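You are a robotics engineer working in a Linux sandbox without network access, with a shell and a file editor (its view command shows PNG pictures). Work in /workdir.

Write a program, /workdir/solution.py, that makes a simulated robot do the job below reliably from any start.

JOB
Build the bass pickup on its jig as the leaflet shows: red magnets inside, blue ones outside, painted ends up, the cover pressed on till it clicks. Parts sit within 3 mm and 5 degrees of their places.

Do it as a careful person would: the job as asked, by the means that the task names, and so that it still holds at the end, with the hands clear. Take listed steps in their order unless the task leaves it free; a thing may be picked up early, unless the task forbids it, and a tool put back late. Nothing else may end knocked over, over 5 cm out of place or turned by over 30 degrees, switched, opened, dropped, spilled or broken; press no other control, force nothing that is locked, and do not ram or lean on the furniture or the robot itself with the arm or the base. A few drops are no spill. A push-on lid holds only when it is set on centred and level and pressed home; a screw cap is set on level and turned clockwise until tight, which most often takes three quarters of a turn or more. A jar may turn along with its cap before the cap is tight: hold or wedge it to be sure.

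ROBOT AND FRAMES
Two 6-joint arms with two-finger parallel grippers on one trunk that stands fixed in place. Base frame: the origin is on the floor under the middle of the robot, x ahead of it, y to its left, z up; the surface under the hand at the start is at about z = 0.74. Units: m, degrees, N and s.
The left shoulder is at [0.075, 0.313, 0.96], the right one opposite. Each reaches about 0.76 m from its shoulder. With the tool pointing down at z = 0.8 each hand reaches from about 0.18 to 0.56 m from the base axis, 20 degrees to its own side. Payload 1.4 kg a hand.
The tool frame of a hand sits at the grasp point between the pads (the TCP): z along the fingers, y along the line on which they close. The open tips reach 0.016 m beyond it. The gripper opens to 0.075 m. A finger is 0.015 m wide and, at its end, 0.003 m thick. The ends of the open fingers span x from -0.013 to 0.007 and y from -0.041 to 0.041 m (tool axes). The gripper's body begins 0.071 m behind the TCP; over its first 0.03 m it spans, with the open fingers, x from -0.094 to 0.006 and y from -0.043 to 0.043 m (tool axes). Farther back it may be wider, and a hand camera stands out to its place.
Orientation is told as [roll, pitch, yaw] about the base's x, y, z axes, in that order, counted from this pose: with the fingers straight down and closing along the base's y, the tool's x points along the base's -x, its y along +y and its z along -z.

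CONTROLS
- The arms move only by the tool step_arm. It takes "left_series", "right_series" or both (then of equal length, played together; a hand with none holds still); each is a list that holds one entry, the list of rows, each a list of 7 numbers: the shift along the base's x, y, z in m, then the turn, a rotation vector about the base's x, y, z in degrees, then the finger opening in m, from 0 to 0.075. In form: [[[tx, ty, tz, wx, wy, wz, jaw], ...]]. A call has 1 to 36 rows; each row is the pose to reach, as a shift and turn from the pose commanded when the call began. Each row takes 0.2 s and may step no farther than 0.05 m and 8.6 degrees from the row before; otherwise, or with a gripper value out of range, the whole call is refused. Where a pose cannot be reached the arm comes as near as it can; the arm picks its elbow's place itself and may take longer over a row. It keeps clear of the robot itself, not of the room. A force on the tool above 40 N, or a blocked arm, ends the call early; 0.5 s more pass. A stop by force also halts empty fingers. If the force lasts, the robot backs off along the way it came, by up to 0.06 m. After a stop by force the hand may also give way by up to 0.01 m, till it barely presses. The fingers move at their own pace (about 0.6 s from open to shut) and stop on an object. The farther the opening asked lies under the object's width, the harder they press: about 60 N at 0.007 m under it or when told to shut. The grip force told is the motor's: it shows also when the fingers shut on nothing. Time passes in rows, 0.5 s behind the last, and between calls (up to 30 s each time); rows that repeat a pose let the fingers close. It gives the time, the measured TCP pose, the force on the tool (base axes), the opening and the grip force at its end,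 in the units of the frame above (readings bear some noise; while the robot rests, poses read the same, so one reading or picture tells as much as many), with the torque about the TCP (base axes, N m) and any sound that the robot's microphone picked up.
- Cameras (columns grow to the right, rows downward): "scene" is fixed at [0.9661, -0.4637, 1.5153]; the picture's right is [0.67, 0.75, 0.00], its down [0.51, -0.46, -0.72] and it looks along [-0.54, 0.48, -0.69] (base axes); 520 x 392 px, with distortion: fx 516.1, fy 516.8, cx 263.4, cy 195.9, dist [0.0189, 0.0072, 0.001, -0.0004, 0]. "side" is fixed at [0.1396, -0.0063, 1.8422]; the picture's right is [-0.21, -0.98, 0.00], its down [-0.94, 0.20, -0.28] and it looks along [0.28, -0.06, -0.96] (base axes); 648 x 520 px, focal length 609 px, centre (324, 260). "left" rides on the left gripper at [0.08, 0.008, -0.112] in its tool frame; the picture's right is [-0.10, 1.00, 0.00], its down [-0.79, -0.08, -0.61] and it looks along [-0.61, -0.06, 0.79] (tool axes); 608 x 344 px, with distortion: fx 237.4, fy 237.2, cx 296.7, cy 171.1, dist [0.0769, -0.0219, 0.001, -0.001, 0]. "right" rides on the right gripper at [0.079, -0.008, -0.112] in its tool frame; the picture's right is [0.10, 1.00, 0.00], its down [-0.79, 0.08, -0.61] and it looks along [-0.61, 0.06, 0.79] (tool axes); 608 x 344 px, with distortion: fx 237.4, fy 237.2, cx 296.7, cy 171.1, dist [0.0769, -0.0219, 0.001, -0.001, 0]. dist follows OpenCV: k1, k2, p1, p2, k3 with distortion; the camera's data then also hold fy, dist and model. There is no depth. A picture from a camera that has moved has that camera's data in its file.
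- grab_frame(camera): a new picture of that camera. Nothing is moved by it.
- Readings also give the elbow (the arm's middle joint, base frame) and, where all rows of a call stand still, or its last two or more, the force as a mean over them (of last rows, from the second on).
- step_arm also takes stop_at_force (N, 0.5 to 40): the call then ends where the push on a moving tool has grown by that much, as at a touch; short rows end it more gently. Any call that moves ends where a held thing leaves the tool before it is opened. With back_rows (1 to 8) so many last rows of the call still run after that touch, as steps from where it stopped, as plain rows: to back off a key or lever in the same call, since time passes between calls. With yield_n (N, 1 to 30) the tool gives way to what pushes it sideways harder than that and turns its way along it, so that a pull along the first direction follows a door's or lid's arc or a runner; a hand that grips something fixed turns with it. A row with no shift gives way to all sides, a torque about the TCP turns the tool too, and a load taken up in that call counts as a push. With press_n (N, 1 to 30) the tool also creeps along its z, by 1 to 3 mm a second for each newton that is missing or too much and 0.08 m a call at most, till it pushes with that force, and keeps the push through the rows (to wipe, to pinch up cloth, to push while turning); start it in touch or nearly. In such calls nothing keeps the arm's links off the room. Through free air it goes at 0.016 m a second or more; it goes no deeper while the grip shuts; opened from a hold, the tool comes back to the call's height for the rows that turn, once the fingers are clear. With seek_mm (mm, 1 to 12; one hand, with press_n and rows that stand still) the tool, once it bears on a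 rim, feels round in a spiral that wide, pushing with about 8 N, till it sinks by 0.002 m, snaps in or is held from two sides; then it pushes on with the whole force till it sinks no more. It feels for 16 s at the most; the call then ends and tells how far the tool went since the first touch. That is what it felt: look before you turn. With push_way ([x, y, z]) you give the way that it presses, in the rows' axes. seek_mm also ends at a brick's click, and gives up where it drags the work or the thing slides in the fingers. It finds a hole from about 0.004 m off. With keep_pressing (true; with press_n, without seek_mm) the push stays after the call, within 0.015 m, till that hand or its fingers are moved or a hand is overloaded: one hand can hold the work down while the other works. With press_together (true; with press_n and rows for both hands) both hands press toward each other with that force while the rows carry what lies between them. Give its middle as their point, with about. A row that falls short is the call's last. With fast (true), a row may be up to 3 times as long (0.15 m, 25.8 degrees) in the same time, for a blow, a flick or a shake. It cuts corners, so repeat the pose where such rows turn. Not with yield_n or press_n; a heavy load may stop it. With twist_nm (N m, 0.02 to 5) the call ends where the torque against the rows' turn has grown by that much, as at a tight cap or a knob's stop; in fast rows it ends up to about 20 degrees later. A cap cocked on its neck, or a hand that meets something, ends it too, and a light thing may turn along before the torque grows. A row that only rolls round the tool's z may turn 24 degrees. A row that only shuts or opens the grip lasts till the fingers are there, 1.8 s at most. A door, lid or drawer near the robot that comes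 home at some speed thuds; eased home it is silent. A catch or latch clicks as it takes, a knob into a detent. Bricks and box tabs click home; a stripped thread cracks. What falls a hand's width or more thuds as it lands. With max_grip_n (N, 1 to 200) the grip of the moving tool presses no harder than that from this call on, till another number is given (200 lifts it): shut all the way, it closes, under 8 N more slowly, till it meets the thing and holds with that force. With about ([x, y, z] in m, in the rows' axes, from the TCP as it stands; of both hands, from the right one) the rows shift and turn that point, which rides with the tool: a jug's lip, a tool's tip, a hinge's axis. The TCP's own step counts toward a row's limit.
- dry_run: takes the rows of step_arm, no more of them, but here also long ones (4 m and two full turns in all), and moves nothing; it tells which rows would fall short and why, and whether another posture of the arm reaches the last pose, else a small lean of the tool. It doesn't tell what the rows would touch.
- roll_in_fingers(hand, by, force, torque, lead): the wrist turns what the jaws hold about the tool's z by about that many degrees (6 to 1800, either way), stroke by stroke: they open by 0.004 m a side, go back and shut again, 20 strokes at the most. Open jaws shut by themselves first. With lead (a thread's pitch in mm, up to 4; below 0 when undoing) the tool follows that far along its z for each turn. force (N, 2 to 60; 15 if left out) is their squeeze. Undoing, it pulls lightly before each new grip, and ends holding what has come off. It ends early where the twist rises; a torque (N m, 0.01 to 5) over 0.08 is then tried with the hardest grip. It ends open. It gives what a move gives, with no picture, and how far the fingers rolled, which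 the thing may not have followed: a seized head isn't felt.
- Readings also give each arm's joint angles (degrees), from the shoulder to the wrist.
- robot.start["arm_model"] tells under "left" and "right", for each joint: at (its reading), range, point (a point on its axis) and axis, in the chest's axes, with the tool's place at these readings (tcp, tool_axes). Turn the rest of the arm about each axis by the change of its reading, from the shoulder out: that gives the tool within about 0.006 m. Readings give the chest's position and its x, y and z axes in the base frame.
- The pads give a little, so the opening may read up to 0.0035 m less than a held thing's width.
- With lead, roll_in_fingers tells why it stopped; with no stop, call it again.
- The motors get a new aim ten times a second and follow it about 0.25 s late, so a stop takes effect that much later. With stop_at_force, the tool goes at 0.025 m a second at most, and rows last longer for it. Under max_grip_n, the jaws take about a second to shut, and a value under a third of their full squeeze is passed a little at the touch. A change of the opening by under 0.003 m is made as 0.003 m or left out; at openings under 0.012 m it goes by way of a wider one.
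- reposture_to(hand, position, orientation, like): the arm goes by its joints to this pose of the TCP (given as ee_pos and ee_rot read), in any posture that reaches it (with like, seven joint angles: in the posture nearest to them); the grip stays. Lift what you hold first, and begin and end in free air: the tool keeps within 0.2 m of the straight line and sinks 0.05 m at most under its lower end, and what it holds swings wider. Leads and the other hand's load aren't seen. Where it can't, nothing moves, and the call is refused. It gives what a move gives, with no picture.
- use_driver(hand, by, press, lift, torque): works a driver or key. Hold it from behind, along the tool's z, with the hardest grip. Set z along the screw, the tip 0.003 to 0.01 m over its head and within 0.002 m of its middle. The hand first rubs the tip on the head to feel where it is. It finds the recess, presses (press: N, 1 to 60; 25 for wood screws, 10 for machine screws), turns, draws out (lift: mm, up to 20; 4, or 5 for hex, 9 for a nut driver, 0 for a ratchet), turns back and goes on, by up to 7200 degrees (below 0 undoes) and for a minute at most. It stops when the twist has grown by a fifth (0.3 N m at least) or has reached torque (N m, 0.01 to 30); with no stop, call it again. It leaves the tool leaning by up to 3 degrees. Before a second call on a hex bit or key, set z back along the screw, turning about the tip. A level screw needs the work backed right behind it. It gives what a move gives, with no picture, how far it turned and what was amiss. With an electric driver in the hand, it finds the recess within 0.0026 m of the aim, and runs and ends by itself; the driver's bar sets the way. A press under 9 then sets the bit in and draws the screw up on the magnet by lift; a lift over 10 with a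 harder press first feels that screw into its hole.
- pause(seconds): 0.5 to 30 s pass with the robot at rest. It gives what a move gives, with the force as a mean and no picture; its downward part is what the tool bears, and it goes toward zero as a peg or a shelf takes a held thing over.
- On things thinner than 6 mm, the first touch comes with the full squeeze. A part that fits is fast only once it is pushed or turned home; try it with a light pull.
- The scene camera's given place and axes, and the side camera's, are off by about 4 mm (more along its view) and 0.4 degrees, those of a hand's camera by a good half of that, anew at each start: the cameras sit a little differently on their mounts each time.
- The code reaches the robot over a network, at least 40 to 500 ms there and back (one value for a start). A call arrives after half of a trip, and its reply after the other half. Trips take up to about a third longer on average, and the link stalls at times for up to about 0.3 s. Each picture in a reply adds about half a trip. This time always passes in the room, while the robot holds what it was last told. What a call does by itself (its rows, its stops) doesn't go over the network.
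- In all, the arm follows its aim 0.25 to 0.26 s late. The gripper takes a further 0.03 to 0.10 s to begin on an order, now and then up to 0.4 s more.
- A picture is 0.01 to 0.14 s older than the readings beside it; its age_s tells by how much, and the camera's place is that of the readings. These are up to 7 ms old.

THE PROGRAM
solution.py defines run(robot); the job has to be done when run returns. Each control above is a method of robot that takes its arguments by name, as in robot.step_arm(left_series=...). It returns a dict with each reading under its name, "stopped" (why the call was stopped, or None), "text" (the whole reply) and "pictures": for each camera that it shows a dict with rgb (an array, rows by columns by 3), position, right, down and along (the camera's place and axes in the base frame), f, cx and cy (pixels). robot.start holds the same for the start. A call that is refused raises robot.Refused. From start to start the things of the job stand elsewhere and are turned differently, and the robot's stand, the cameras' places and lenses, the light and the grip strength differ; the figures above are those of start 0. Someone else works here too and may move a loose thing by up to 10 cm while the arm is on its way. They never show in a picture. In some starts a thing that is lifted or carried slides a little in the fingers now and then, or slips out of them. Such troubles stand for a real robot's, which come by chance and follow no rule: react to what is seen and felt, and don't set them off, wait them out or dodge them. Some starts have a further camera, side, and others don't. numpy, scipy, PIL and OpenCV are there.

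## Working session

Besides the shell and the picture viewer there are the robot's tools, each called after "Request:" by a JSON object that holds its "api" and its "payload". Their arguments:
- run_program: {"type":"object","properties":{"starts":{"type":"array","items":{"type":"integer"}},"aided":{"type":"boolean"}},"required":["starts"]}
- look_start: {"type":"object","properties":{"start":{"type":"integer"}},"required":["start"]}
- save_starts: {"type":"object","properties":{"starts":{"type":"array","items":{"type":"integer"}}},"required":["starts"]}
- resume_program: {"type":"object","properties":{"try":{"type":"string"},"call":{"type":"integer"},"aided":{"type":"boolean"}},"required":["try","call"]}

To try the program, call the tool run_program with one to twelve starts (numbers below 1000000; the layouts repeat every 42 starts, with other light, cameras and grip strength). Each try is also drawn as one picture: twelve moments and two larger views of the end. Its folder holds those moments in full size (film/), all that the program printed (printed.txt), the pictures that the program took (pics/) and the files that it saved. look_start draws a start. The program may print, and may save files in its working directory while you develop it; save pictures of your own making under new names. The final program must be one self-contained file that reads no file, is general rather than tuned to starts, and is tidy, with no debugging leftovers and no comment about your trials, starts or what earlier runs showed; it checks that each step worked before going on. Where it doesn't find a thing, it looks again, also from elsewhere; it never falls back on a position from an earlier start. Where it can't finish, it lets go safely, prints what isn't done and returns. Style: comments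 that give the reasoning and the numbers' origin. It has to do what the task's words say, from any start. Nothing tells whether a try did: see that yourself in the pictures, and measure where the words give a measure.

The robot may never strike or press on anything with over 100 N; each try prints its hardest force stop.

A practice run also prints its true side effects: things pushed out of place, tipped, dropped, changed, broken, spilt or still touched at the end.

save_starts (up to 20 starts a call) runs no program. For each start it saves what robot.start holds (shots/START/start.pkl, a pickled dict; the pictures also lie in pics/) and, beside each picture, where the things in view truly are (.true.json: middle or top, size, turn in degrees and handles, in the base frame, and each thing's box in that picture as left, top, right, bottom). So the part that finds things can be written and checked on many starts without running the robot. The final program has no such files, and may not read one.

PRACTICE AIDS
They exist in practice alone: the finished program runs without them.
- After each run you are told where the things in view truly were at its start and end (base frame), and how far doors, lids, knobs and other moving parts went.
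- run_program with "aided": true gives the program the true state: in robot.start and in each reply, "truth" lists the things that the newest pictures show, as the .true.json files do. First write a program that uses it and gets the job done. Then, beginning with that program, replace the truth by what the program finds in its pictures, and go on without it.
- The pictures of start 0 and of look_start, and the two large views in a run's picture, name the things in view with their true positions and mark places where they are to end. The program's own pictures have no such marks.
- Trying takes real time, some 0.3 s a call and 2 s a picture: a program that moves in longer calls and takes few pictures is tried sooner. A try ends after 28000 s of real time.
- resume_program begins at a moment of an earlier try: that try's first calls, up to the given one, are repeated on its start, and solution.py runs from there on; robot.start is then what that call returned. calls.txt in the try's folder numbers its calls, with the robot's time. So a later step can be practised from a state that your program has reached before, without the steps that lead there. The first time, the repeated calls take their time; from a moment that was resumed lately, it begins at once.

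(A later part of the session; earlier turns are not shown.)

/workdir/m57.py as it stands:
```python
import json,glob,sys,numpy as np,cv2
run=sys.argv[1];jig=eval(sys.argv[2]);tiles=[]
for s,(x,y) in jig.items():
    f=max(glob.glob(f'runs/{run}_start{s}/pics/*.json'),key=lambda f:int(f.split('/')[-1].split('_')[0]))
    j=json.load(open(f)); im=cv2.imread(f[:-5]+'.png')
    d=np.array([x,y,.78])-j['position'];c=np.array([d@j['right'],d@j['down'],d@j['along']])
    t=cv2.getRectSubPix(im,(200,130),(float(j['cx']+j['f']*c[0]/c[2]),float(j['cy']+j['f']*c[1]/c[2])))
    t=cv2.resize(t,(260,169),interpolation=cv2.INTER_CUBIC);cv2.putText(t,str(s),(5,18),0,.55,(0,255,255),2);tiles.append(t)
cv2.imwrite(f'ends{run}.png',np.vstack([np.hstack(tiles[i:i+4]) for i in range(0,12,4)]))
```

View /workdir/ends057.png

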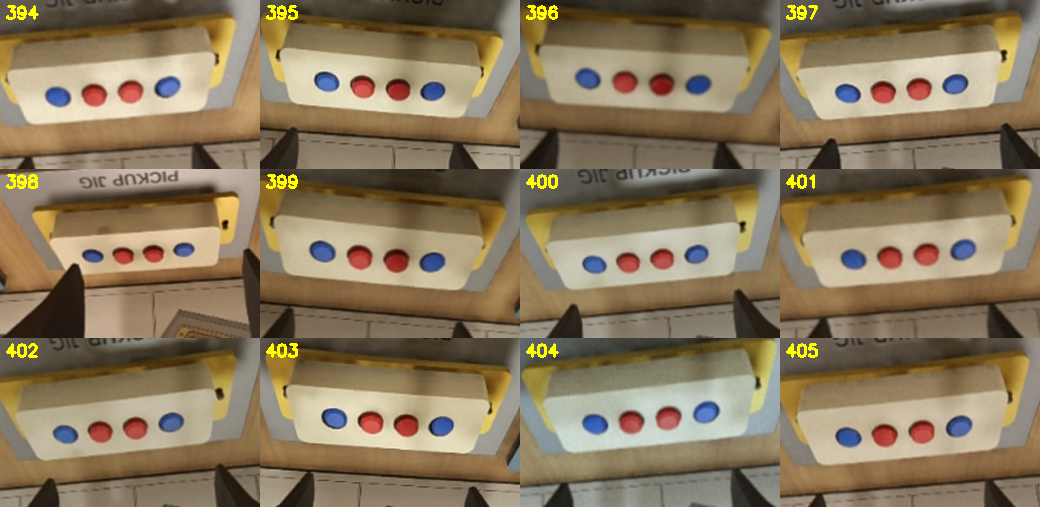

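Request:
{"api": "run_program", "payload": {"starts": [376,377,378,379,380,381,383,389,406,407,409,416], "aided": false}}

```text
start 376: the program ran to its end; ended at 795 s after 352 calls; force stops 0; side effects: none; picture: runs/058_start376/film.png
truly, at the start (base frame, m): brass baseplate middle [0.457, 0.32, 0.762], turned -26.0 degrees; copper coil middle [0.559, -0.235, 0.759], turned 50.0 degrees; short magnet middle [0.429, -0.224, 0.752], turned -147.0 degrees; tall magnet middle [0.442, -0.116, 0.753], turned 33.0 degrees; tall magnet middle [0.462, -0.259, 0.753], turned -179.0 degrees; short magnet middle [0.523, -0.064, 0.752], turned -27.0 degrees; top plate middle [0.509, 0.258, 0.759], turned 5.0 degrees; pickup cover middle [0.514, 0.188, 0.76], turned 5.0 degrees; red patch plug middle [0.51, 0.435, 0.747], turned -178.0 degrees; red patch lead middle [0.531, 0.559, 0.743]; yellow patch lead middle [0.53, -0.459, 0.743]; yellow patch plug middle [0.51, -0.336, 0.747], turned 2.0 degrees; red patch plug middle [0.55, 0.435, 0.747], turned -178.0 degrees; plate board middle [0.502, 0.26, 0.748], turned -85.0 degrees; yellow patch plug middle [0.55, -0.336, 0.747], turned 2.0 degrees; green patch plug middle [0.59, 0.435, 0.747], turned -178.0 degrees
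truly, at the end (base frame, m): brass baseplate middle [0.52, 0.05, 0.763], turned -90.0 degrees; copper coil middle [0.52, 0.049, 0.768], turned 90.0 degrees; short magnet middle [0.52, 0.02, 0.773], turned -75.0 degrees; tall magnet middle [0.52, 0.059, 0.774], turned -88.0 degrees; tall magnet middle [0.52, 0.04, 0.774], turned -135.0 degrees; short magnet middle [0.52, 0.079, 0.773], turned 156.0 degrees; top plate middle [0.52, 0.05, 0.777], turned -90.0 degrees; pickup cover middle [0.52, 0.05, 0.771], turned -90.0 degrees; red patch plug middle [0.51, 0.435, 0.747], turned -178.0 degrees; yellow patch plug middle [0.51, -0.336, 0.747], turned 2.0 degrees; plate board middle [0.502, 0.26, 0.748], turned -85.0 degrees; red patch plug middle [0.55, 0.435, 0.747], turned -178.0 degrees; yellow patch lead middle [0.53, -0.459, 0.743]; yellow patch plug middle [0.55, -0.336, 0.747], turned 2.0 degrees; red patch lead middle [0.531, 0.559, 0.743]; green patch plug middle [0.59, 0.435, 0.747], turned -178.0 degrees
Setback: the blue magnet is not where it was
The pickup is built and its cover has clicked.

start 377: the program ran to its end; ended at 675 s after 293 calls; force stops 0; side effects: none; picture: runs/058_start377/film.png
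truly, at the start (base frame, m): brass baseplate middle [0.404, 0.354, 0.759], turned 176.0 degrees; copper coil middle [0.51, -0.102, 0.759], turned 73.0 degrees; short magnet middle [0.423, -0.072, 0.752], turned 109.0 degrees; tall magnet middle [0.482, -0.26, 0.753], turned 63.0 degrees; tall magnet middle [0.414, -0.261, 0.753], turned 43.0 degrees; short magnet middle [0.38, -0.142, 0.752], turned -55.0 degrees; top plate middle [0.462, 0.25, 0.759], turned -6.0 degrees; pickup cover middle [0.454, 0.181, 0.76], turned -6.0 degrees; magnet board middle [0.47, -0.165, 0.746], turned -90.0 degrees; pickup jig middle [0.47, 0.05, 0.753], turned -90.0 degrees; plate board middle [0.455, 0.254, 0.748], turned -96.0 degrees; pickup leaflet middle [0.634, 0.05, 0.883], turned -90.0 degrees; yellow patch plug middle [0.46, -0.336, 0.747], turned 2.0 degrees; yellow patch plug middle [0.5, -0.336, 0.747], turned 2.0 degrees; blue patch plug middle [0.54, -0.336, 0.747], turned 2.0 degrees; red patch plug middle [0.46, 0.435, 0.747], turned -178.0 degrees
truly, at the end (base frame, m): brass baseplate middle [0.47, 0.05, 0.763], turned 90.0 degrees; copper coil middle [0.469, 0.05, 0.768], turned 90.0 degrees; short magnet middle [0.469, 0.021, 0.773], turned -105.0 degrees; tall magnet middle [0.469, 0.041, 0.774], turned 165.0 degrees; tall magnet middle [0.469, 0.06, 0.774], turned -36.0 degrees; short magnet middle [0.469, 0.079, 0.773], turned -50.0 degrees; top plate middle [0.469, 0.05, 0.777], turned -90.0 degrees; pickup cover middle [0.47, 0.05, 0.771], turned -89.0 degrees; yellow patch plug middle [0.46, -0.336, 0.747], turned 2.0 degrees; red patch plug middle [0.46, 0.435, 0.747], turned -178.0 degrees; yellow patch lead middle [0.48, -0.459, 0.743]; yellow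 patch plug middle [0.5, -0.336, 0.747], turned 2.0 degrees; red patch plug middle [0.5, 0.435, 0.747], turned -178.0 degrees; plate board middle [0.455, 0.254, 0.748], turned -96.0 degrees; red patch lead middle [0.481, 0.559, 0.743]; blue patch plug middle [0.54, -0.336, 0.747], turned 2.0 degrees
truly, parts that move: middle fret slides from 0 (shut) to 2 (open) mm: 0 at the start, 0 to 0 on the way, 0 at the end
The pickup is built and its cover has clicked.

start 378: the program ran to its end; ended at 606 s after 275 calls; force stops 0; side effects: none; picture: runs/058_start378/film.png
truly, at the start (base frame, m): brass baseplate middle [0.513, 0.284, 0.764], turned 5.0 degrees; copper coil middle [0.511, -0.307, 0.759], turned -106.0 degrees; short magnet middle [0.524, -0.116, 0.752], turned -8.0 degrees; tall magnet middle [0.49, -0.149, 0.758], turned -90.0 degrees; tall magnet middle [0.473, -0.11, 0.753], turned 113.0 degrees; short magnet middle [0.43, -0.297, 0.752], turned -108.0 degrees; top plate middle [0.519, 0.213, 0.759], turned 5.0 degrees; pickup cover middle [0.484, 0.139, 0.76], turned -23.0 degrees; plate board middle [0.512, 0.215, 0.748], turned -85.0 degrees; yellow patch plug middle [0.51, -0.386, 0.747], turned -85.0 degrees; red patch plug middle [0.51, 0.385, 0.747], turned -178.0 degrees; yellow patch lead middle [0.53, -0.509, 0.743]; yellow patch plug middle [0.55, -0.386, 0.747], turned 2.0 degrees; red patch plug middle [0.55, 0.385, 0.747], turned -178.0 degrees; pickup jig middle [0.52, 0.0, 0.753], turned -90.0 degrees; green patch plug middle [0.59, 0.385, 0.747], turned -178.0 degrees
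truly, at the end (base frame, m): brass baseplate middle [0.52, 0.0, 0.763], turned -90.0 degrees; short magnet middle [0.519, -0.029, 0.773], turned 155.0 degrees; tall magnet middle [0.519, -0.009, 0.774], turned 104.0 degrees; tall magnet middle [0.519, 0.01, 0.774], turned 162.0 degrees; short magnet middle [0.519, 0.029, 0.773], turned -15.0 degrees; top plate middle [0.52, 0.0, 0.777], turned -90.0 degrees; pickup cover middle [0.52, 0.0, 0.771], turned -90.0 degrees; yellow patch plug middle [0.51, -0.386, 0.747], turned 2.0 degrees; red patch plug middle [0.51, 0.385, 0.747], turned -178.0 degrees; yellow patch plug middle [0.55, -0.386, 0.747], turned 2.0 degrees; yellow patch lead middle [0.53, -0.509, 0.743]; red patch plug middle [0.55, 0.385, 0.747], turned -178.0 degrees; red patch lead middle [0.531, 0.509, 0.743]; magnet board middle [0.52, -0.215, 0.746], turned -90.0 degrees; plate board middle [0.512, 0.215, 0.748], turned -85.0 degrees; blue patch plug middle [0.59, -0.386, 0.747], turned 2.0 degrees
truly, parts that move: middle fret slides from 0 (shut) to 2 (open) mm: 0 at the start, 0 to 0 on the way, 0 at the end
The pickup is built and its cover has clicked.

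start 379: the program ran to its end; ended at 689 s after 322 calls; force stops 0; side effects: none; picture: runs/058_start379/film.png
truly, at the start (base frame, m): brass baseplate middle [0.381, 0.245, 0.756], turned 137.0 degrees; copper coil middle [0.52, -0.31, 0.759], turned 25.0 degrees; short magnet middle [0.357, -0.311, 0.752], turned 54.0 degrees; tall magnet middle [0.44, -0.199, 0.758], turned -90.0 degrees; tall magnet middle [0.39, -0.258, 0.753], turned -96.0 degrees; short magnet middle [0.476, -0.172, 0.752], turned 94.0 degrees; top plate middle [0.477, 0.162, 0.759], turned 0.0 degrees; pickup cover middle [0.462, 0.102, 0.76], turned -176.0 degrees; magnet board middle [0.47, -0.265, 0.746], turned -90.0 degrees; plate board middle [0.47, 0.165, 0.748], turned -90.0 degrees; pickup jig middle [0.47, -0.05, 0.753], turned -90.0 degrees; red patch plug middle [0.46, 0.335, 0.747], turned -178.0 degrees; pickup leaflet middle [0.634, -0.05, 0.883], turned -90.0 degrees; yellow patch plug middle [0.46, -0.436, 0.747], turned 2.0 degrees; red patch plug middle [0.5, 0.335, 0.747], turned -178.0 degrees; yellow patch plug middle [0.5, -0.436, 0.747], turned 2.0 degrees
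truly, at the end (base frame, m): brass baseplate middle [0.47, -0.051, 0.763], turned 90.0 degrees; copper coil middle [0.469, -0.05, 0.768], turned 90.0 degrees; short magnet middle [0.469, -0.021, 0.773], turned -31.0 degrees; tall magnet middle [0.469, -0.061, 0.774], turned -165.0 degrees; tall magnet middle [0.469, -0.041, 0.774], turned -169.0 degrees; short magnet middle [0.469, -0.08, 0.772], turned -41.0 degrees; top plate middle [0.469, -0.051, 0.777], turned -89.0 degrees; pickup cover middle [0.47, -0.051, 0.771], turned 91.0 degrees; red patch plug middle [0.46, 0.335, 0.747], turned -178.0 degrees; red patch lead middle [0.481, 0.459, 0.743]; yellow patch plug middle [0.46, -0.436, 0.747], turned 2.0 degrees; red patch plug middle [0.5, 0.335, 0.747], turned -178.0 degrees; yellow patch plug middle [0.5, -0.436, 0.747], turned 2.0 degrees; magnet board middle [0.47, -0.265, 0.746], turned -90.0 degrees; green patch plug middle [0.54, 0.335, 0.747], turned -178.0 degrees; yellow patch lead middle [0.48, -0.559, 0.743]
Setback: the blue magnet is not where it was
The pickup is built and its cover has clicked.

start 380: the program ran to its end; ended at 742 s after 328 calls; force stops 0; side effects: none; picture: runs/058_start380/film.png
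truly, at the start (base frame, m): brass baseplate middle [0.482, 0.254, 0.756], turned -171.0 degrees; copper coil middle [0.632, -0.342, 0.759], turned 119.0 degrees; short magnet middle [0.479, -0.353, 0.752], turned -163.0 degrees; tall magnet middle [0.478, -0.298, 0.753], turned 131.0 degrees; tall magnet middle [0.487, -0.234, 0.753], turned 35.0 degrees; short magnet middle [0.54, -0.331, 0.756], turned -90.0 degrees; top plate middle [0.569, 0.154, 0.759], turned -3.0 degrees; pickup cover middle [0.565, 0.084, 0.76], turned -3.0 degrees; yellow patch plug middle [0.56, -0.436, 0.747], turned 2.0 degrees; yellow patch lead middle [0.58, -0.559, 0.743]; plate board middle [0.563, 0.158, 0.748], turned -93.0 degrees; yellow patch plug middle [0.6, -0.436, 0.747], turned 2.0 degrees; pickup jig middle [0.57, -0.05, 0.753], turned -90.0 degrees; magnet board middle [0.57, -0.265, 0.746], turned -90.0 degrees; blue patch plug middle [0.64, -0.436, 0.747], turned 2.0 degrees
truly, at the end (base frame, m): brass baseplate middle [0.569, -0.051, 0.763], turned 90.0 degrees; copper coil middle [0.569, -0.051, 0.768], turned -90.0 degrees; short magnet middle [0.569, -0.081, 0.773], turned 45.0 degrees; tall magnet middle [0.569, -0.042, 0.774], turned -37.0 degrees; tall magnet middle [0.569, -0.061, 0.774], turned -144.0 degrees; short magnet middle [0.569, -0.022, 0.773], turned 88.0 degrees; top plate middle [0.569, -0.051, 0.777], turned -90.0 degrees; pickup cover middle [0.569, -0.051, 0.771], turned 90.0 degrees; red patch plug middle [0.56, 0.335, 0.747], turned -178.0 degrees; yellow patch plug middle [0.56, -0.436, 0.747], turned 2.0 degrees; red patch lead middle [0.581, 0.459, 0.743]; red patch plug middle [0.6, 0.335, 0.747], turned -178.0 degrees; magnet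 board middle [0.57, -0.265, 0.746], turned -90.0 degrees; yellow patch plug middle [0.6, -0.436, 0.747], turned 2.0 degrees; yellow patch lead middle [0.58, -0.559, 0.743]; green patch plug middle [0.64, 0.335, 0.747], turned -178.0 degrees
The pickup is built and its cover has clicked.

start 381: the program ran to its end; ended at 1091 s after 410 calls; force stops 0; side effects: none; picture: runs/058_start381/film.png
truly, at the start (base frame, m): brass baseplate middle [0.573, 0.288, 0.764], turned 25.0 degrees; copper coil middle [0.547, -0.307, 0.757], turned -23.0 degrees; short magnet middle [0.54, -0.193, 0.756], turned -90.0 degrees; tall magnet middle [0.476, -0.125, 0.753], turned 99.0 degrees; tall magnet middle [0.515, -0.122, 0.753], turned 28.0 degrees; short magnet middle [0.475, -0.22, 0.752], turned -173.0 degrees; top plate middle [0.566, 0.198, 0.759], turned 3.0 degrees; pickup cover middle [0.521, 0.141, 0.76], turned -4.0 degrees; yellow patch plug middle [0.56, -0.386, 0.747], turned 2.0 degrees; yellow patch lead middle [0.58, -0.509, 0.743]; yellow patch plug middle [0.6, -0.386, 0.747], turned 2.0 degrees; red patch plug middle [0.56, 0.385, 0.747], turned -178.0 degrees; red patch lead middle [0.581, 0.509, 0.743]; red patch plug middle [0.6, 0.385, 0.747], turned -178.0 degrees; blue patch plug middle [0.64, -0.386, 0.747], turned 2.0 degrees; magnet board middle [0.57, -0.215, 0.746], turned -90.0 degrees
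truly, at the end (base frame, m): brass baseplate middle [0.57, 0.0, 0.763], turned -90.0 degrees; copper coil middle [0.57, 0.001, 0.768], turned 91.0 degrees; short magnet middle [0.57, -0.028, 0.773], turned -75.0 degrees; tall magnet middle [0.569, 0.011, 0.774], turned -15.0 degrees; tall magnet middle [0.569, -0.009, 0.774], turned 57.0 degrees; short magnet middle [0.57, 0.03, 0.773], turned -133.0 degrees; top plate middle [0.57, 0.001, 0.777], turned -89.0 degrees; pickup cover middle [0.57, 0.0, 0.771], turned -88.0 degrees; red patch plug middle [0.56, 0.385, 0.747], turned -178.0 degrees; yellow patch plug middle [0.56, -0.386, 0.747], turned 2.0 degrees; red patch plug middle [0.6, 0.385, 0.747], turned -178.0 degrees; red patch lead middle [0.581, 0.509, 0.743]; yellow patch plug middle [0.6, -0.386, 0.747], turned 2.0 degrees; yellow patch lead middle [0.58, -0.509, 0.743]; plate board middle [0.56, 0.201, 0.748], turned -87.0 degrees; magnet board middle [0.571, -0.215, 0.746], turned -90.0 degrees
truly, parts that move: middle fret slides from 0 (shut) to 2 (open) mm: 0 at the start, 0 to 0 on the way, 0 at the end
Setback: the coil lies so in the hand that it can't go to its seat
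Setback: the fingers do not get down to the red magnet
The pickup is built and its cover has clicked.

start 383: the program ran to its end; ended at 833 s after 315 calls; force stops 0; side effects: none; picture: runs/058_start383/film.png
truly, at the start (base frame, m): brass baseplate middle [0.521, 0.178, 0.761], turned 167.0 degrees; copper coil middle [0.379, -0.273, 0.755], turned 38.0 degrees; short magnet middle [0.379, -0.36, 0.746], turned 85.0 degrees; tall magnet middle [0.377, -0.395, 0.753], turned 52.0 degrees; tall magnet middle [0.523, -0.216, 0.753], turned -125.0 degrees; short magnet middle [0.476, -0.41, 0.752], turned 149.0 degrees; top plate middle [0.466, 0.096, 0.759], turned -3.0 degrees; pickup cover middle [0.462, 0.026, 0.76], turned -3.0 degrees; magnet board middle [0.47, -0.315, 0.746], turned -90.0 degrees; pickup jig middle [0.47, -0.1, 0.753], turned -90.0 degrees; red patch lead middle [0.481, 0.409, 0.743]; red patch plug middle [0.46, 0.285, 0.747], turned -178.0 degrees; pickup leaflet middle [0.634, -0.1, 0.883], turned -90.0 degrees; red patch plug middle [0.5, 0.285, 0.747], turned -178.0 degrees; green patch lead middle [0.56, 0.409, 0.743]; green patch plug middle [0.54, 0.285, 0.747], turned -178.0 degrees
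truly, at the end (base frame, m): brass baseplate middle [0.47, -0.101, 0.763], turned 90.0 degrees; copper coil middle [0.469, -0.101, 0.768], turned 90.0 degrees; short magnet middle [0.469, -0.13, 0.773], turned 180.0 degrees; tall magnet middle [0.469, -0.111, 0.774], turned -23.0 degrees; tall magnet middle [0.469, -0.092, 0.774], turned 88.0 degrees; short magnet middle [0.469, -0.072, 0.773], turned 75.0 degrees; top plate middle [0.47, -0.101, 0.777], turned -91.0 degrees; pickup cover middle [0.47, -0.101, 0.771], turned 89.0 degrees; red patch lead middle [0.481, 0.409, 0.743]; red patch plug middle [0.46, 0.285, 0.747], turned -178.0 degrees; yellow patch plug middle [0.46, -0.486, 0.747], turned 2.0 degrees; magnet board middle [0.47, -0.315, 0.746], turned -90.0 degrees; red patch plug middle [0.5, 0.285, 0.747], turned -178.0 degrees; yellow patch plug middle [0.5, -0.486, 0.747], turned 2.0 degrees; green patch plug middle [0.54, 0.285, 0.747], turned -178.0 degrees; blue patch plug middle [0.54, -0.486, 0.747], turned 2.0 degrees
truly, parts that move: middle fret slides from 0 (shut) to 2 (open) mm: 0 at the start, 0 to 0 on the way, 0 at the end
The pickup is built and its cover has clicked.

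start 389: the program ran to its end; ended at 1075 s after 423 calls; force stops 0; side effects: none; picture: runs/058_start389/film.png
truly, at the start (base frame, m): brass baseplate middle [0.584, 0.295, 0.762], turned 106.0 degrees; copper coil middle [0.608, -0.249, 0.759], turned 15.0 degrees; short magnet middle [0.496, -0.261, 0.752], turned -21.0 degrees; tall magnet middle [0.541, -0.115, 0.753], turned -28.0 degrees; tall magnet middle [0.491, -0.18, 0.753], turned -118.0 degrees; short magnet middle [0.514, -0.107, 0.746], turned 155.0 degrees; top plate middle [0.577, 0.211, 0.759], turned 0.0 degrees; pickup cover middle [0.461, 0.25, 0.75], turned -95.0 degrees; magnet board middle [0.57, -0.215, 0.746], turned -90.0 degrees; pickup jig middle [0.57, 0.0, 0.753], turned -90.0 degrees; yellow patch plug middle [0.56, -0.386, 0.747], turned 2.0 degrees; yellow patch plug middle [0.6, -0.386, 0.747], turned 2.0 degrees; red patch plug middle [0.56, 0.385, 0.747], turned -178.0 degrees; blue patch plug middle [0.64, -0.386, 0.747], turned 2.0 degrees; red patch lead middle [0.581, 0.509, 0.743]; pickup leaflet middle [0.734, 0.0, 0.883], turned -90.0 degrees
truly, at the end (base frame, m): brass baseplate middle [0.57, 0.0, 0.763], turned 90.0 degrees; copper coil middle [0.569, 0.001, 0.768], turned 90.0 degrees; short magnet middle [0.569, 0.03, 0.773], turned 37.0 degrees; tall magnet middle [0.57, 0.01, 0.774], turned -14.0 degrees; tall magnet middle [0.569, -0.009, 0.774], turned -48.0 degrees; short magnet middle [0.57, -0.029, 0.773], turned 166.0 degrees; top plate middle [0.57, 0.0, 0.777], turned -90.0 degrees; pickup cover middle [0.57, 0.0, 0.771], turned 89.0 degrees; yellow patch plug middle [0.56, -0.386, 0.747], turned 2.0 degrees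; red patch plug middle [0.56, 0.385, 0.747], turned -178.0 degrees; yellow patch plug middle [0.6, -0.386, 0.747], turned 2.0 degrees; red patch plug middle [0.6, 0.385, 0.747], turned -178.0 degrees; red patch lead middle [0.581, 0.509, 0.743]; yellow patch lead middle [0.58, -0.509, 0.743]; magnet board middle [0.57, -0.215, 0.746], turned -90.0 degrees; plate board middle [0.57, 0.215, 0.748], turned -90.0 degrees
truly, parts that move: middle fret slides from 0 (shut) to 2 (open) mm: 0 at the start, 0 to 0 on the way, 0 at the end
Setback: the blue magnet is not where it was
The pickup is built and its cover has clicked.

start 406: the program ran to its end; ended at 695 s after 308 calls; force stops 0; side effects: none; picture: runs/058_start406/film.png
truly, at the start (base frame, m): brass baseplate middle [0.491, 0.39, 0.764], turned -8.0 degrees; copper coil middle [0.553, -0.06, 0.759], turned -64.0 degrees; short magnet middle [0.443, -0.052, 0.752], turned -16.0 degrees; tall magnet middle [0.431, -0.206, 0.753], turned 4.0 degrees; tall magnet middle [0.467, -0.018, 0.753], turned 19.0 degrees; short magnet middle [0.435, -0.111, 0.752], turned 67.0 degrees; top plate middle [0.523, 0.303, 0.759], turned -1.0 degrees; pickup cover middle [0.522, 0.233, 0.76], turned -1.0 degrees; yellow patch plug middle [0.51, -0.286, 0.747], turned 2.0 degrees; yellow patch lead middle [0.53, -0.409, 0.743]; plate board middle [0.516, 0.306, 0.748], turned -91.0 degrees; yellow patch plug middle [0.55, -0.286, 0.747], turned 2.0 degrees; pickup jig middle [0.52, 0.1, 0.753], turned -90.0 degrees; blue patch plug middle [0.59, -0.286, 0.747], turned 2.0 degrees; blue patch lead middle [0.61, -0.409, 0.743]; red patch plug middle [0.51, 0.485, 0.747], turned -178.0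 degrees
truly, at the end (base frame, m): brass baseplate middle [0.52, 0.1, 0.763], turned -90.0 degrees; short magnet middle [0.519, 0.13, 0.773], turned -149.0 degrees; tall magnet middle [0.519, 0.091, 0.774], turned 80.0 degrees; tall magnet middle [0.519, 0.111, 0.774], turned -117.0 degrees; short magnet middle [0.519, 0.072, 0.773], turned -55.0 degrees; top plate middle [0.519, 0.101, 0.777], turned -90.0 degrees; pickup cover middle [0.52, 0.1, 0.771], turned -90.0 degrees; red patch plug middle [0.51, 0.485, 0.747], turned -178.0 degrees; yellow patch plug middle [0.51, -0.286, 0.747], turned 2.0 degrees; yellow patch lead middle [0.53, -0.409, 0.743]; plate board middle [0.516, 0.306, 0.748], turned -91.0 degrees; red patch plug middle [0.55, 0.485, 0.747], turned -178.0 degrees; yellow patch plug middle [0.55, -0.286, 0.747], turned 2.0 degrees; blue patch plug middle [0.59, -0.286, 0.747], turned 2.0 degrees; green patch plug middle [0.59, 0.485, 0.747], turned -178.0 degrees; red patch lead middle [0.531, 0.609, 0.743]
truly, parts that move: middle fret slides from 0 (shut) to 2 (open) mm: 0 at the start, 0 to 0 on the way, 0 at the end
The pickup is built and its cover has clicked.

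start 407: the program ran to its end; ended at 952 s after 380 calls; force stops 0; side effects: none; picture: runs/058_start407/film.png
truly, at the start (base frame, m): brass baseplate middle [0.402, 0.32, 0.76], turned 158.0 degrees; copper coil middle [0.47, -0.209, 0.759], turned -65.0 degrees; short magnet middle [0.418, -0.056, 0.746], turned -179.0 degrees; tall magnet middle [0.462, -0.066, 0.753], turned 179.0 degrees; tall magnet middle [0.377, -0.238, 0.753], turned 139.0 degrees; short magnet middle [0.39, -0.175, 0.752], turned -172.0 degrees; top plate middle [0.47, 0.259, 0.759], turned 3.0 degrees; pickup cover middle [0.474, 0.189, 0.76], turned 3.0 degrees; plate board middle [0.463, 0.262, 0.748], turned -87.0 degrees; pickup jig middle [0.47, 0.05, 0.753], turned -90.0 degrees; magnet board middle [0.47, -0.165, 0.746], turned -90.0 degrees; pickup leaflet middle [0.634, 0.05, 0.883], turned -90.0 degrees; red patch plug middle [0.46, 0.435, 0.747], turned -178.0 degrees; red patch plug middle [0.5, 0.435, 0.747], turned -178.0 degrees; green patch plug middle [0.54, 0.435, 0.747], turned -178.0 degrees; green patch plug middle [0.58, 0.435, 0.747], turned -178.0 degrees
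truly, at the end (base frame, m): brass baseplate middle [0.47, 0.05, 0.763], turned 90.0 degrees; copper coil middle [0.469, 0.05, 0.768], turned 90.0 degrees; short magnet middle [0.469, 0.079, 0.773], turned 75.0 degrees; tall magnet middle [0.469, 0.04, 0.774], turned 1.0 degrees; tall magnet middle [0.469, 0.06, 0.774], turned 65.0 degrees; short magnet middle [0.469, 0.021, 0.773], turned 115.0 degrees; top plate middle [0.469, 0.05, 0.777], turned -90.0 degrees; pickup cover middle [0.47, 0.05, 0.771], turned -90.0 degrees; yellow patch plug middle [0.46, -0.335, 0.747], turned 2.0 degrees; red patch plug middle [0.46, 0.435, 0.747], turned -178.0 degrees; yellow patch lead middle [0.48, -0.459, 0.743]; yellow patch plug middle [0.5, -0.335, 0.747], turned 2.0 degrees; red patch plug middle [0.5, 0.435, 0.747], turned -178.0 degrees; plate board middle [0.464, 0.262, 0.748], turned -87.0 degrees; red patch lead middle [0.48, 0.559, 0.743]; blue patch plug middle [0.54, -0.335, 0.747], turned 2.0 degrees
truly, parts that move: middle fret slides from 0 (shut) to 2 (open) mm: 0 at the start, 0 to 0 on the way, 0 at the end
Setback: the blue magnet is not where it was
The pickup is built and its cover has clicked.

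start 409: the program ran to its end; ended at 896 s after 410 calls; force stops 0; side effects: none; picture: runs/058_start409/film.png
truly, at the start (base frame, m): brass baseplate middle [0.479, 0.318, 0.756], turned -4.0 degrees; copper coil middle [0.592, -0.108, 0.759], turned -70.0 degrees; short magnet middle [0.483, -0.253, 0.752], turned -175.0 degrees; tall magnet middle [0.482, -0.218, 0.753], turned -31.0 degrees; tall magnet middle [0.479, -0.148, 0.753], turned 96.0 degrees; short magnet middle [0.54, -0.1, 0.756], turned -47.0 degrees; top plate middle [0.577, 0.262, 0.759], turned 0.0 degrees; pickup cover middle [0.577, 0.192, 0.76], turned 0.0 degrees; pickup jig middle [0.57, 0.05, 0.753], turned -90.0 degrees; plate board middle [0.57, 0.265, 0.748], turned -90.0 degrees; yellow patch plug middle [0.56, -0.336, 0.747], turned 2.0 degrees; yellow patch lead middle [0.58, -0.459, 0.743]; yellow patch plug middle [0.6, -0.336, 0.747], turned 2.0 degrees; blue patch plug middle [0.64, -0.336, 0.747], turned 2.0 degrees; pickup leaflet middle [0.734, 0.05, 0.883], turned -90.0 degrees; blue patch lead middle [0.66, -0.459, 0.743]
truly, at the end (base frame, m): brass baseplate middle [0.57, 0.05, 0.763], turned 90.0 degrees; copper coil middle [0.57, 0.05, 0.768], turned -90.0 degrees; short magnet middle [0.57, 0.021, 0.773], turned -133.0 degrees; tall magnet middle [0.57, 0.06, 0.774], turned 28.0 degrees; tall magnet middle [0.57, 0.041, 0.774], turned 139.0 degrees; short magnet middle [0.57, 0.08, 0.773], turned -124.0 degrees; top plate middle [0.57, 0.051, 0.777], turned -90.0 degrees; pickup cover middle [0.57, 0.05, 0.771], turned -90.0 degrees; red patch plug middle [0.56, 0.435, 0.747], turned -178.0 degrees; yellow patch plug middle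 [0.56, -0.336, 0.747], turned 2.0 degrees; yellow patch lead middle [0.58, -0.459, 0.743]; plate board middle [0.57, 0.265, 0.748], turned -90.0 degrees; red patch plug middle [0.6, 0.435, 0.747], turned -178.0 degrees; yellow patch plug middle [0.6, -0.336, 0.747], turned 2.0 degrees; red patch lead middle [0.581, 0.559, 0.743]; green patch plug middle [0.64, 0.435, 0.747], turned -178.0 degrees
The pickup is built and its cover has clicked.

start 416: the program ran to its end; ended at 823 s after 316 calls; force stops 0; side effects: none; picture: runs/058_start416/film.png
truly, at the start (base frame, m): brass baseplate middle [0.399, 0.228, 0.758], turned -142.0 degrees; copper coil middle [0.489, -0.184, 0.759], turned -154.0 degrees; short magnet middle [0.376, -0.273, 0.752], turned 161.0 degrees; tall magnet middle [0.384, -0.202, 0.753], turned -146.0 degrees; tall magnet middle [0.398, -0.355, 0.753], turned 47.0 degrees; short magnet middle [0.452, -0.37, 0.746], turned 124.0 degrees; top plate middle [0.477, 0.162, 0.759], turned 0.0 degrees; pickup cover middle [0.443, 0.056, 0.757], turned 178.0 degrees; magnet board middle [0.47, -0.265, 0.746], turned -90.0 degrees; yellow patch plug middle [0.46, -0.436, 0.747], turned 2.0 degrees; yellow patch plug middle [0.5, -0.436, 0.747], turned 2.0 degrees; red patch plug middle [0.46, 0.335, 0.747], turned -178.0 degrees; blue patch plug middle [0.54, -0.436, 0.747], turned 2.0 degrees; red patch lead middle [0.481, 0.459, 0.743]; pickup jig middle [0.47, -0.05, 0.753], turned -90.0 degrees; red patch plug middle [0.5, 0.335, 0.747], turned -178.0 degrees
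truly, at the end (base frame, m): brass baseplate middle [0.47, -0.05, 0.763], turned 90.0 degrees; copper coil middle [0.469, -0.05, 0.768], turned -90.0 degrees; short magnet middle [0.469, -0.02, 0.773], turned 81.0 degrees; tall magnet middle [0.47, -0.04, 0.774], turned 136.0 degrees; tall magnet middle [0.469, -0.059, 0.774], turned -28.0 degrees; short magnet middle [0.47, -0.08, 0.773], turned -165.0 degrees; top plate middle [0.469, -0.05, 0.777], turned -89.0 degrees; pickup cover middle [0.47, -0.05, 0.771], turned 91.0 degrees; yellow patch plug middle [0.46, -0.436, 0.747], turned 2.0 degrees; red patch plug middle [0.46, 0.335, 0.747], turned -178.0 degrees; red patch lead middle [0.481, 0.459, 0.743]; yellow patch plug middle [0.5, -0.436, 0.747], turned 2.0 degrees; magnet board middle [0.47, -0.265, 0.746], turned -90.0 degrees; red patch plug middle [0.5, 0.335, 0.747], turned -178.0 degrees; yellow patch lead middle [0.48, -0.559, 0.743]; blue patch plug middle [0.54, -0.436, 0.747], turned 2.0 degrees
truly, parts that move: middle fret slides from 0 (shut) to 2 (open) mm: 0 at the start, 0 to 0 on the way, 0 at the end
The pickup is built and its cover has clicked.
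```

```bash
cd /workdir && cmp solution.py frozen/solution_057.py && echo same && wc -l solution.py && python m57.py 058 "{376:(.52,.05),377:(.47,.05),378:(.52,0),379:(.47,-.05),380:(.57,-.05),381:(.57,0),383:(.47,-.1),389:(.57,0),406:(.52,.1),407:(.47,.05),409:(.57,.05),416:(.47,-.05)}"; ls -la ends058.png
```

```text
same
2045 solution.py
-rw-r--r-- 1 agent agent 684994 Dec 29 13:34 ends058.png
```

View /workdir/ends058.png

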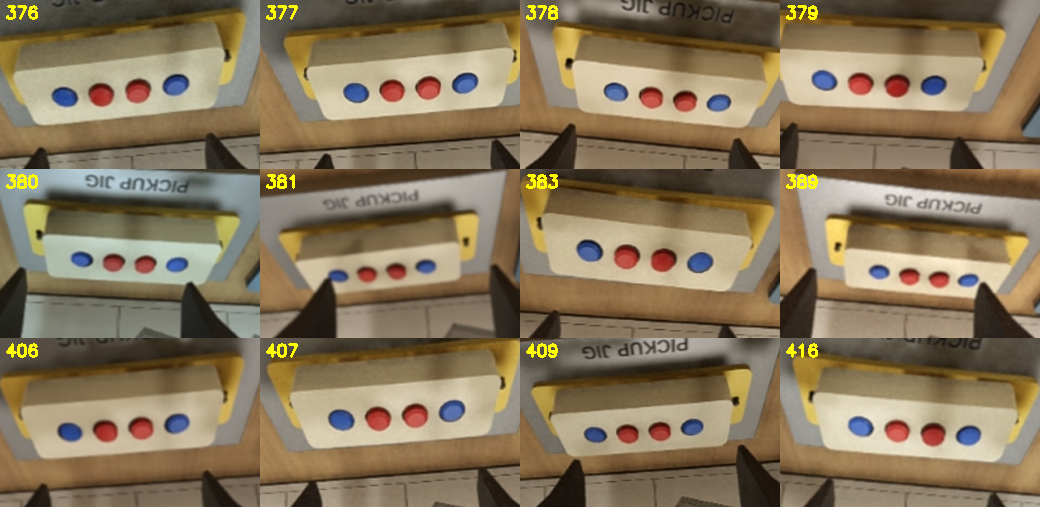

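```bash
cd /workdir && sed -n 1,80p solution.py && grep -n -i -E "truth|open\(|pickle|imwrite|\.save|start [0-9]|trial|earlier run" solution.py | head -20
```

```text
"""Builds the bass pickup on its jig: baseplate, coil, magnets, top plate, cover.

The holes leave about 0.3 mm of play and their lead-ins catch about 1 mm, while the arms'
readings are off by degrees and their joints stick and slip. So every part is measured by its
edges in a hand camera, and a held part is steered onto its seat as both are seen in one picture.

Lengths are in mm and angles in radians; they are converted only where the robot is called.
Poses are 4x4 matrices. A "twist" is a small move (shift, turn) in the moved thing's own axes.
"""
import re
from contextlib import suppress
from itertools import product

import cv2
import numpy as np
from scipy.linalg import block_diag
from scipy.ndimage import gaussian_filter1d
from scipy.spatial.transform import Rotation

DEG = np.pi / 180
TABLE = 740.0                       # height of the table top, from the task
UP = np.array([0.0, 0.0, 1.0])
inv = np.linalg.inv
norm = np.linalg.norm


class Trouble(Exception):
    """A step did not work out; the message says what was noticed."""


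# ---------------------------------------------------------------- geometry

def rigid(shift=(0, 0, 0), turn=(0, 0, 0)):
    """Pose(s) from shift(s) and rotation vector(s)."""
    shift, turn = np.broadcast_arrays(np.asarray(shift, float), np.asarray(turn, float))
    poses = np.tile(np.eye(4), shift.shape[:-1] + (1, 1))
    poses[..., :3, :3] = Rotation.from_rotvec(turn.reshape(-1, 3).copy()).as_matrix().reshape(shift.shape + (3,))
    poses[..., :3, 3] = shift
    return poses


def from_twist(twist):
    return rigid(twist[..., :3], twist[..., 3:])


def turn_of(pose):
    matrix = pose[..., :3, :3]
    return Rotation.from_matrix(matrix.reshape(-1, 3, 3).copy()).as_rotvec().reshape(matrix.shape[:-1])


def to_twist(pose):
    return np.concatenate([pose[..., :3, 3], turn_of(pose)], -1)


def apply(pose, points):
    """The points (n x 3) moved by one pose or by each of many."""
    return np.asarray(points, float) @ np.swapaxes(pose[..., :3, :3], -1, -2) + pose[..., None, :3, 3]


def point(pose, local):
    return pose[..., :3, :3] @ np.asarray(local, float) + pose[..., :3, 3]


def flat(x, y, z, yaw=0.0):
    return rigid((x, y, z), (0, 0, yaw))


def yaw_of(pose):
    return np.arctan2(pose[1, 0], pose[0, 0])


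def tilt_of(pose):
    return np.arccos(np.clip(pose[..., 2, 2], -1, 1))


def lifted(pose, height):
    return rigid((0, 0, height)) @ pose


def drawn_back(tool, distance):
```

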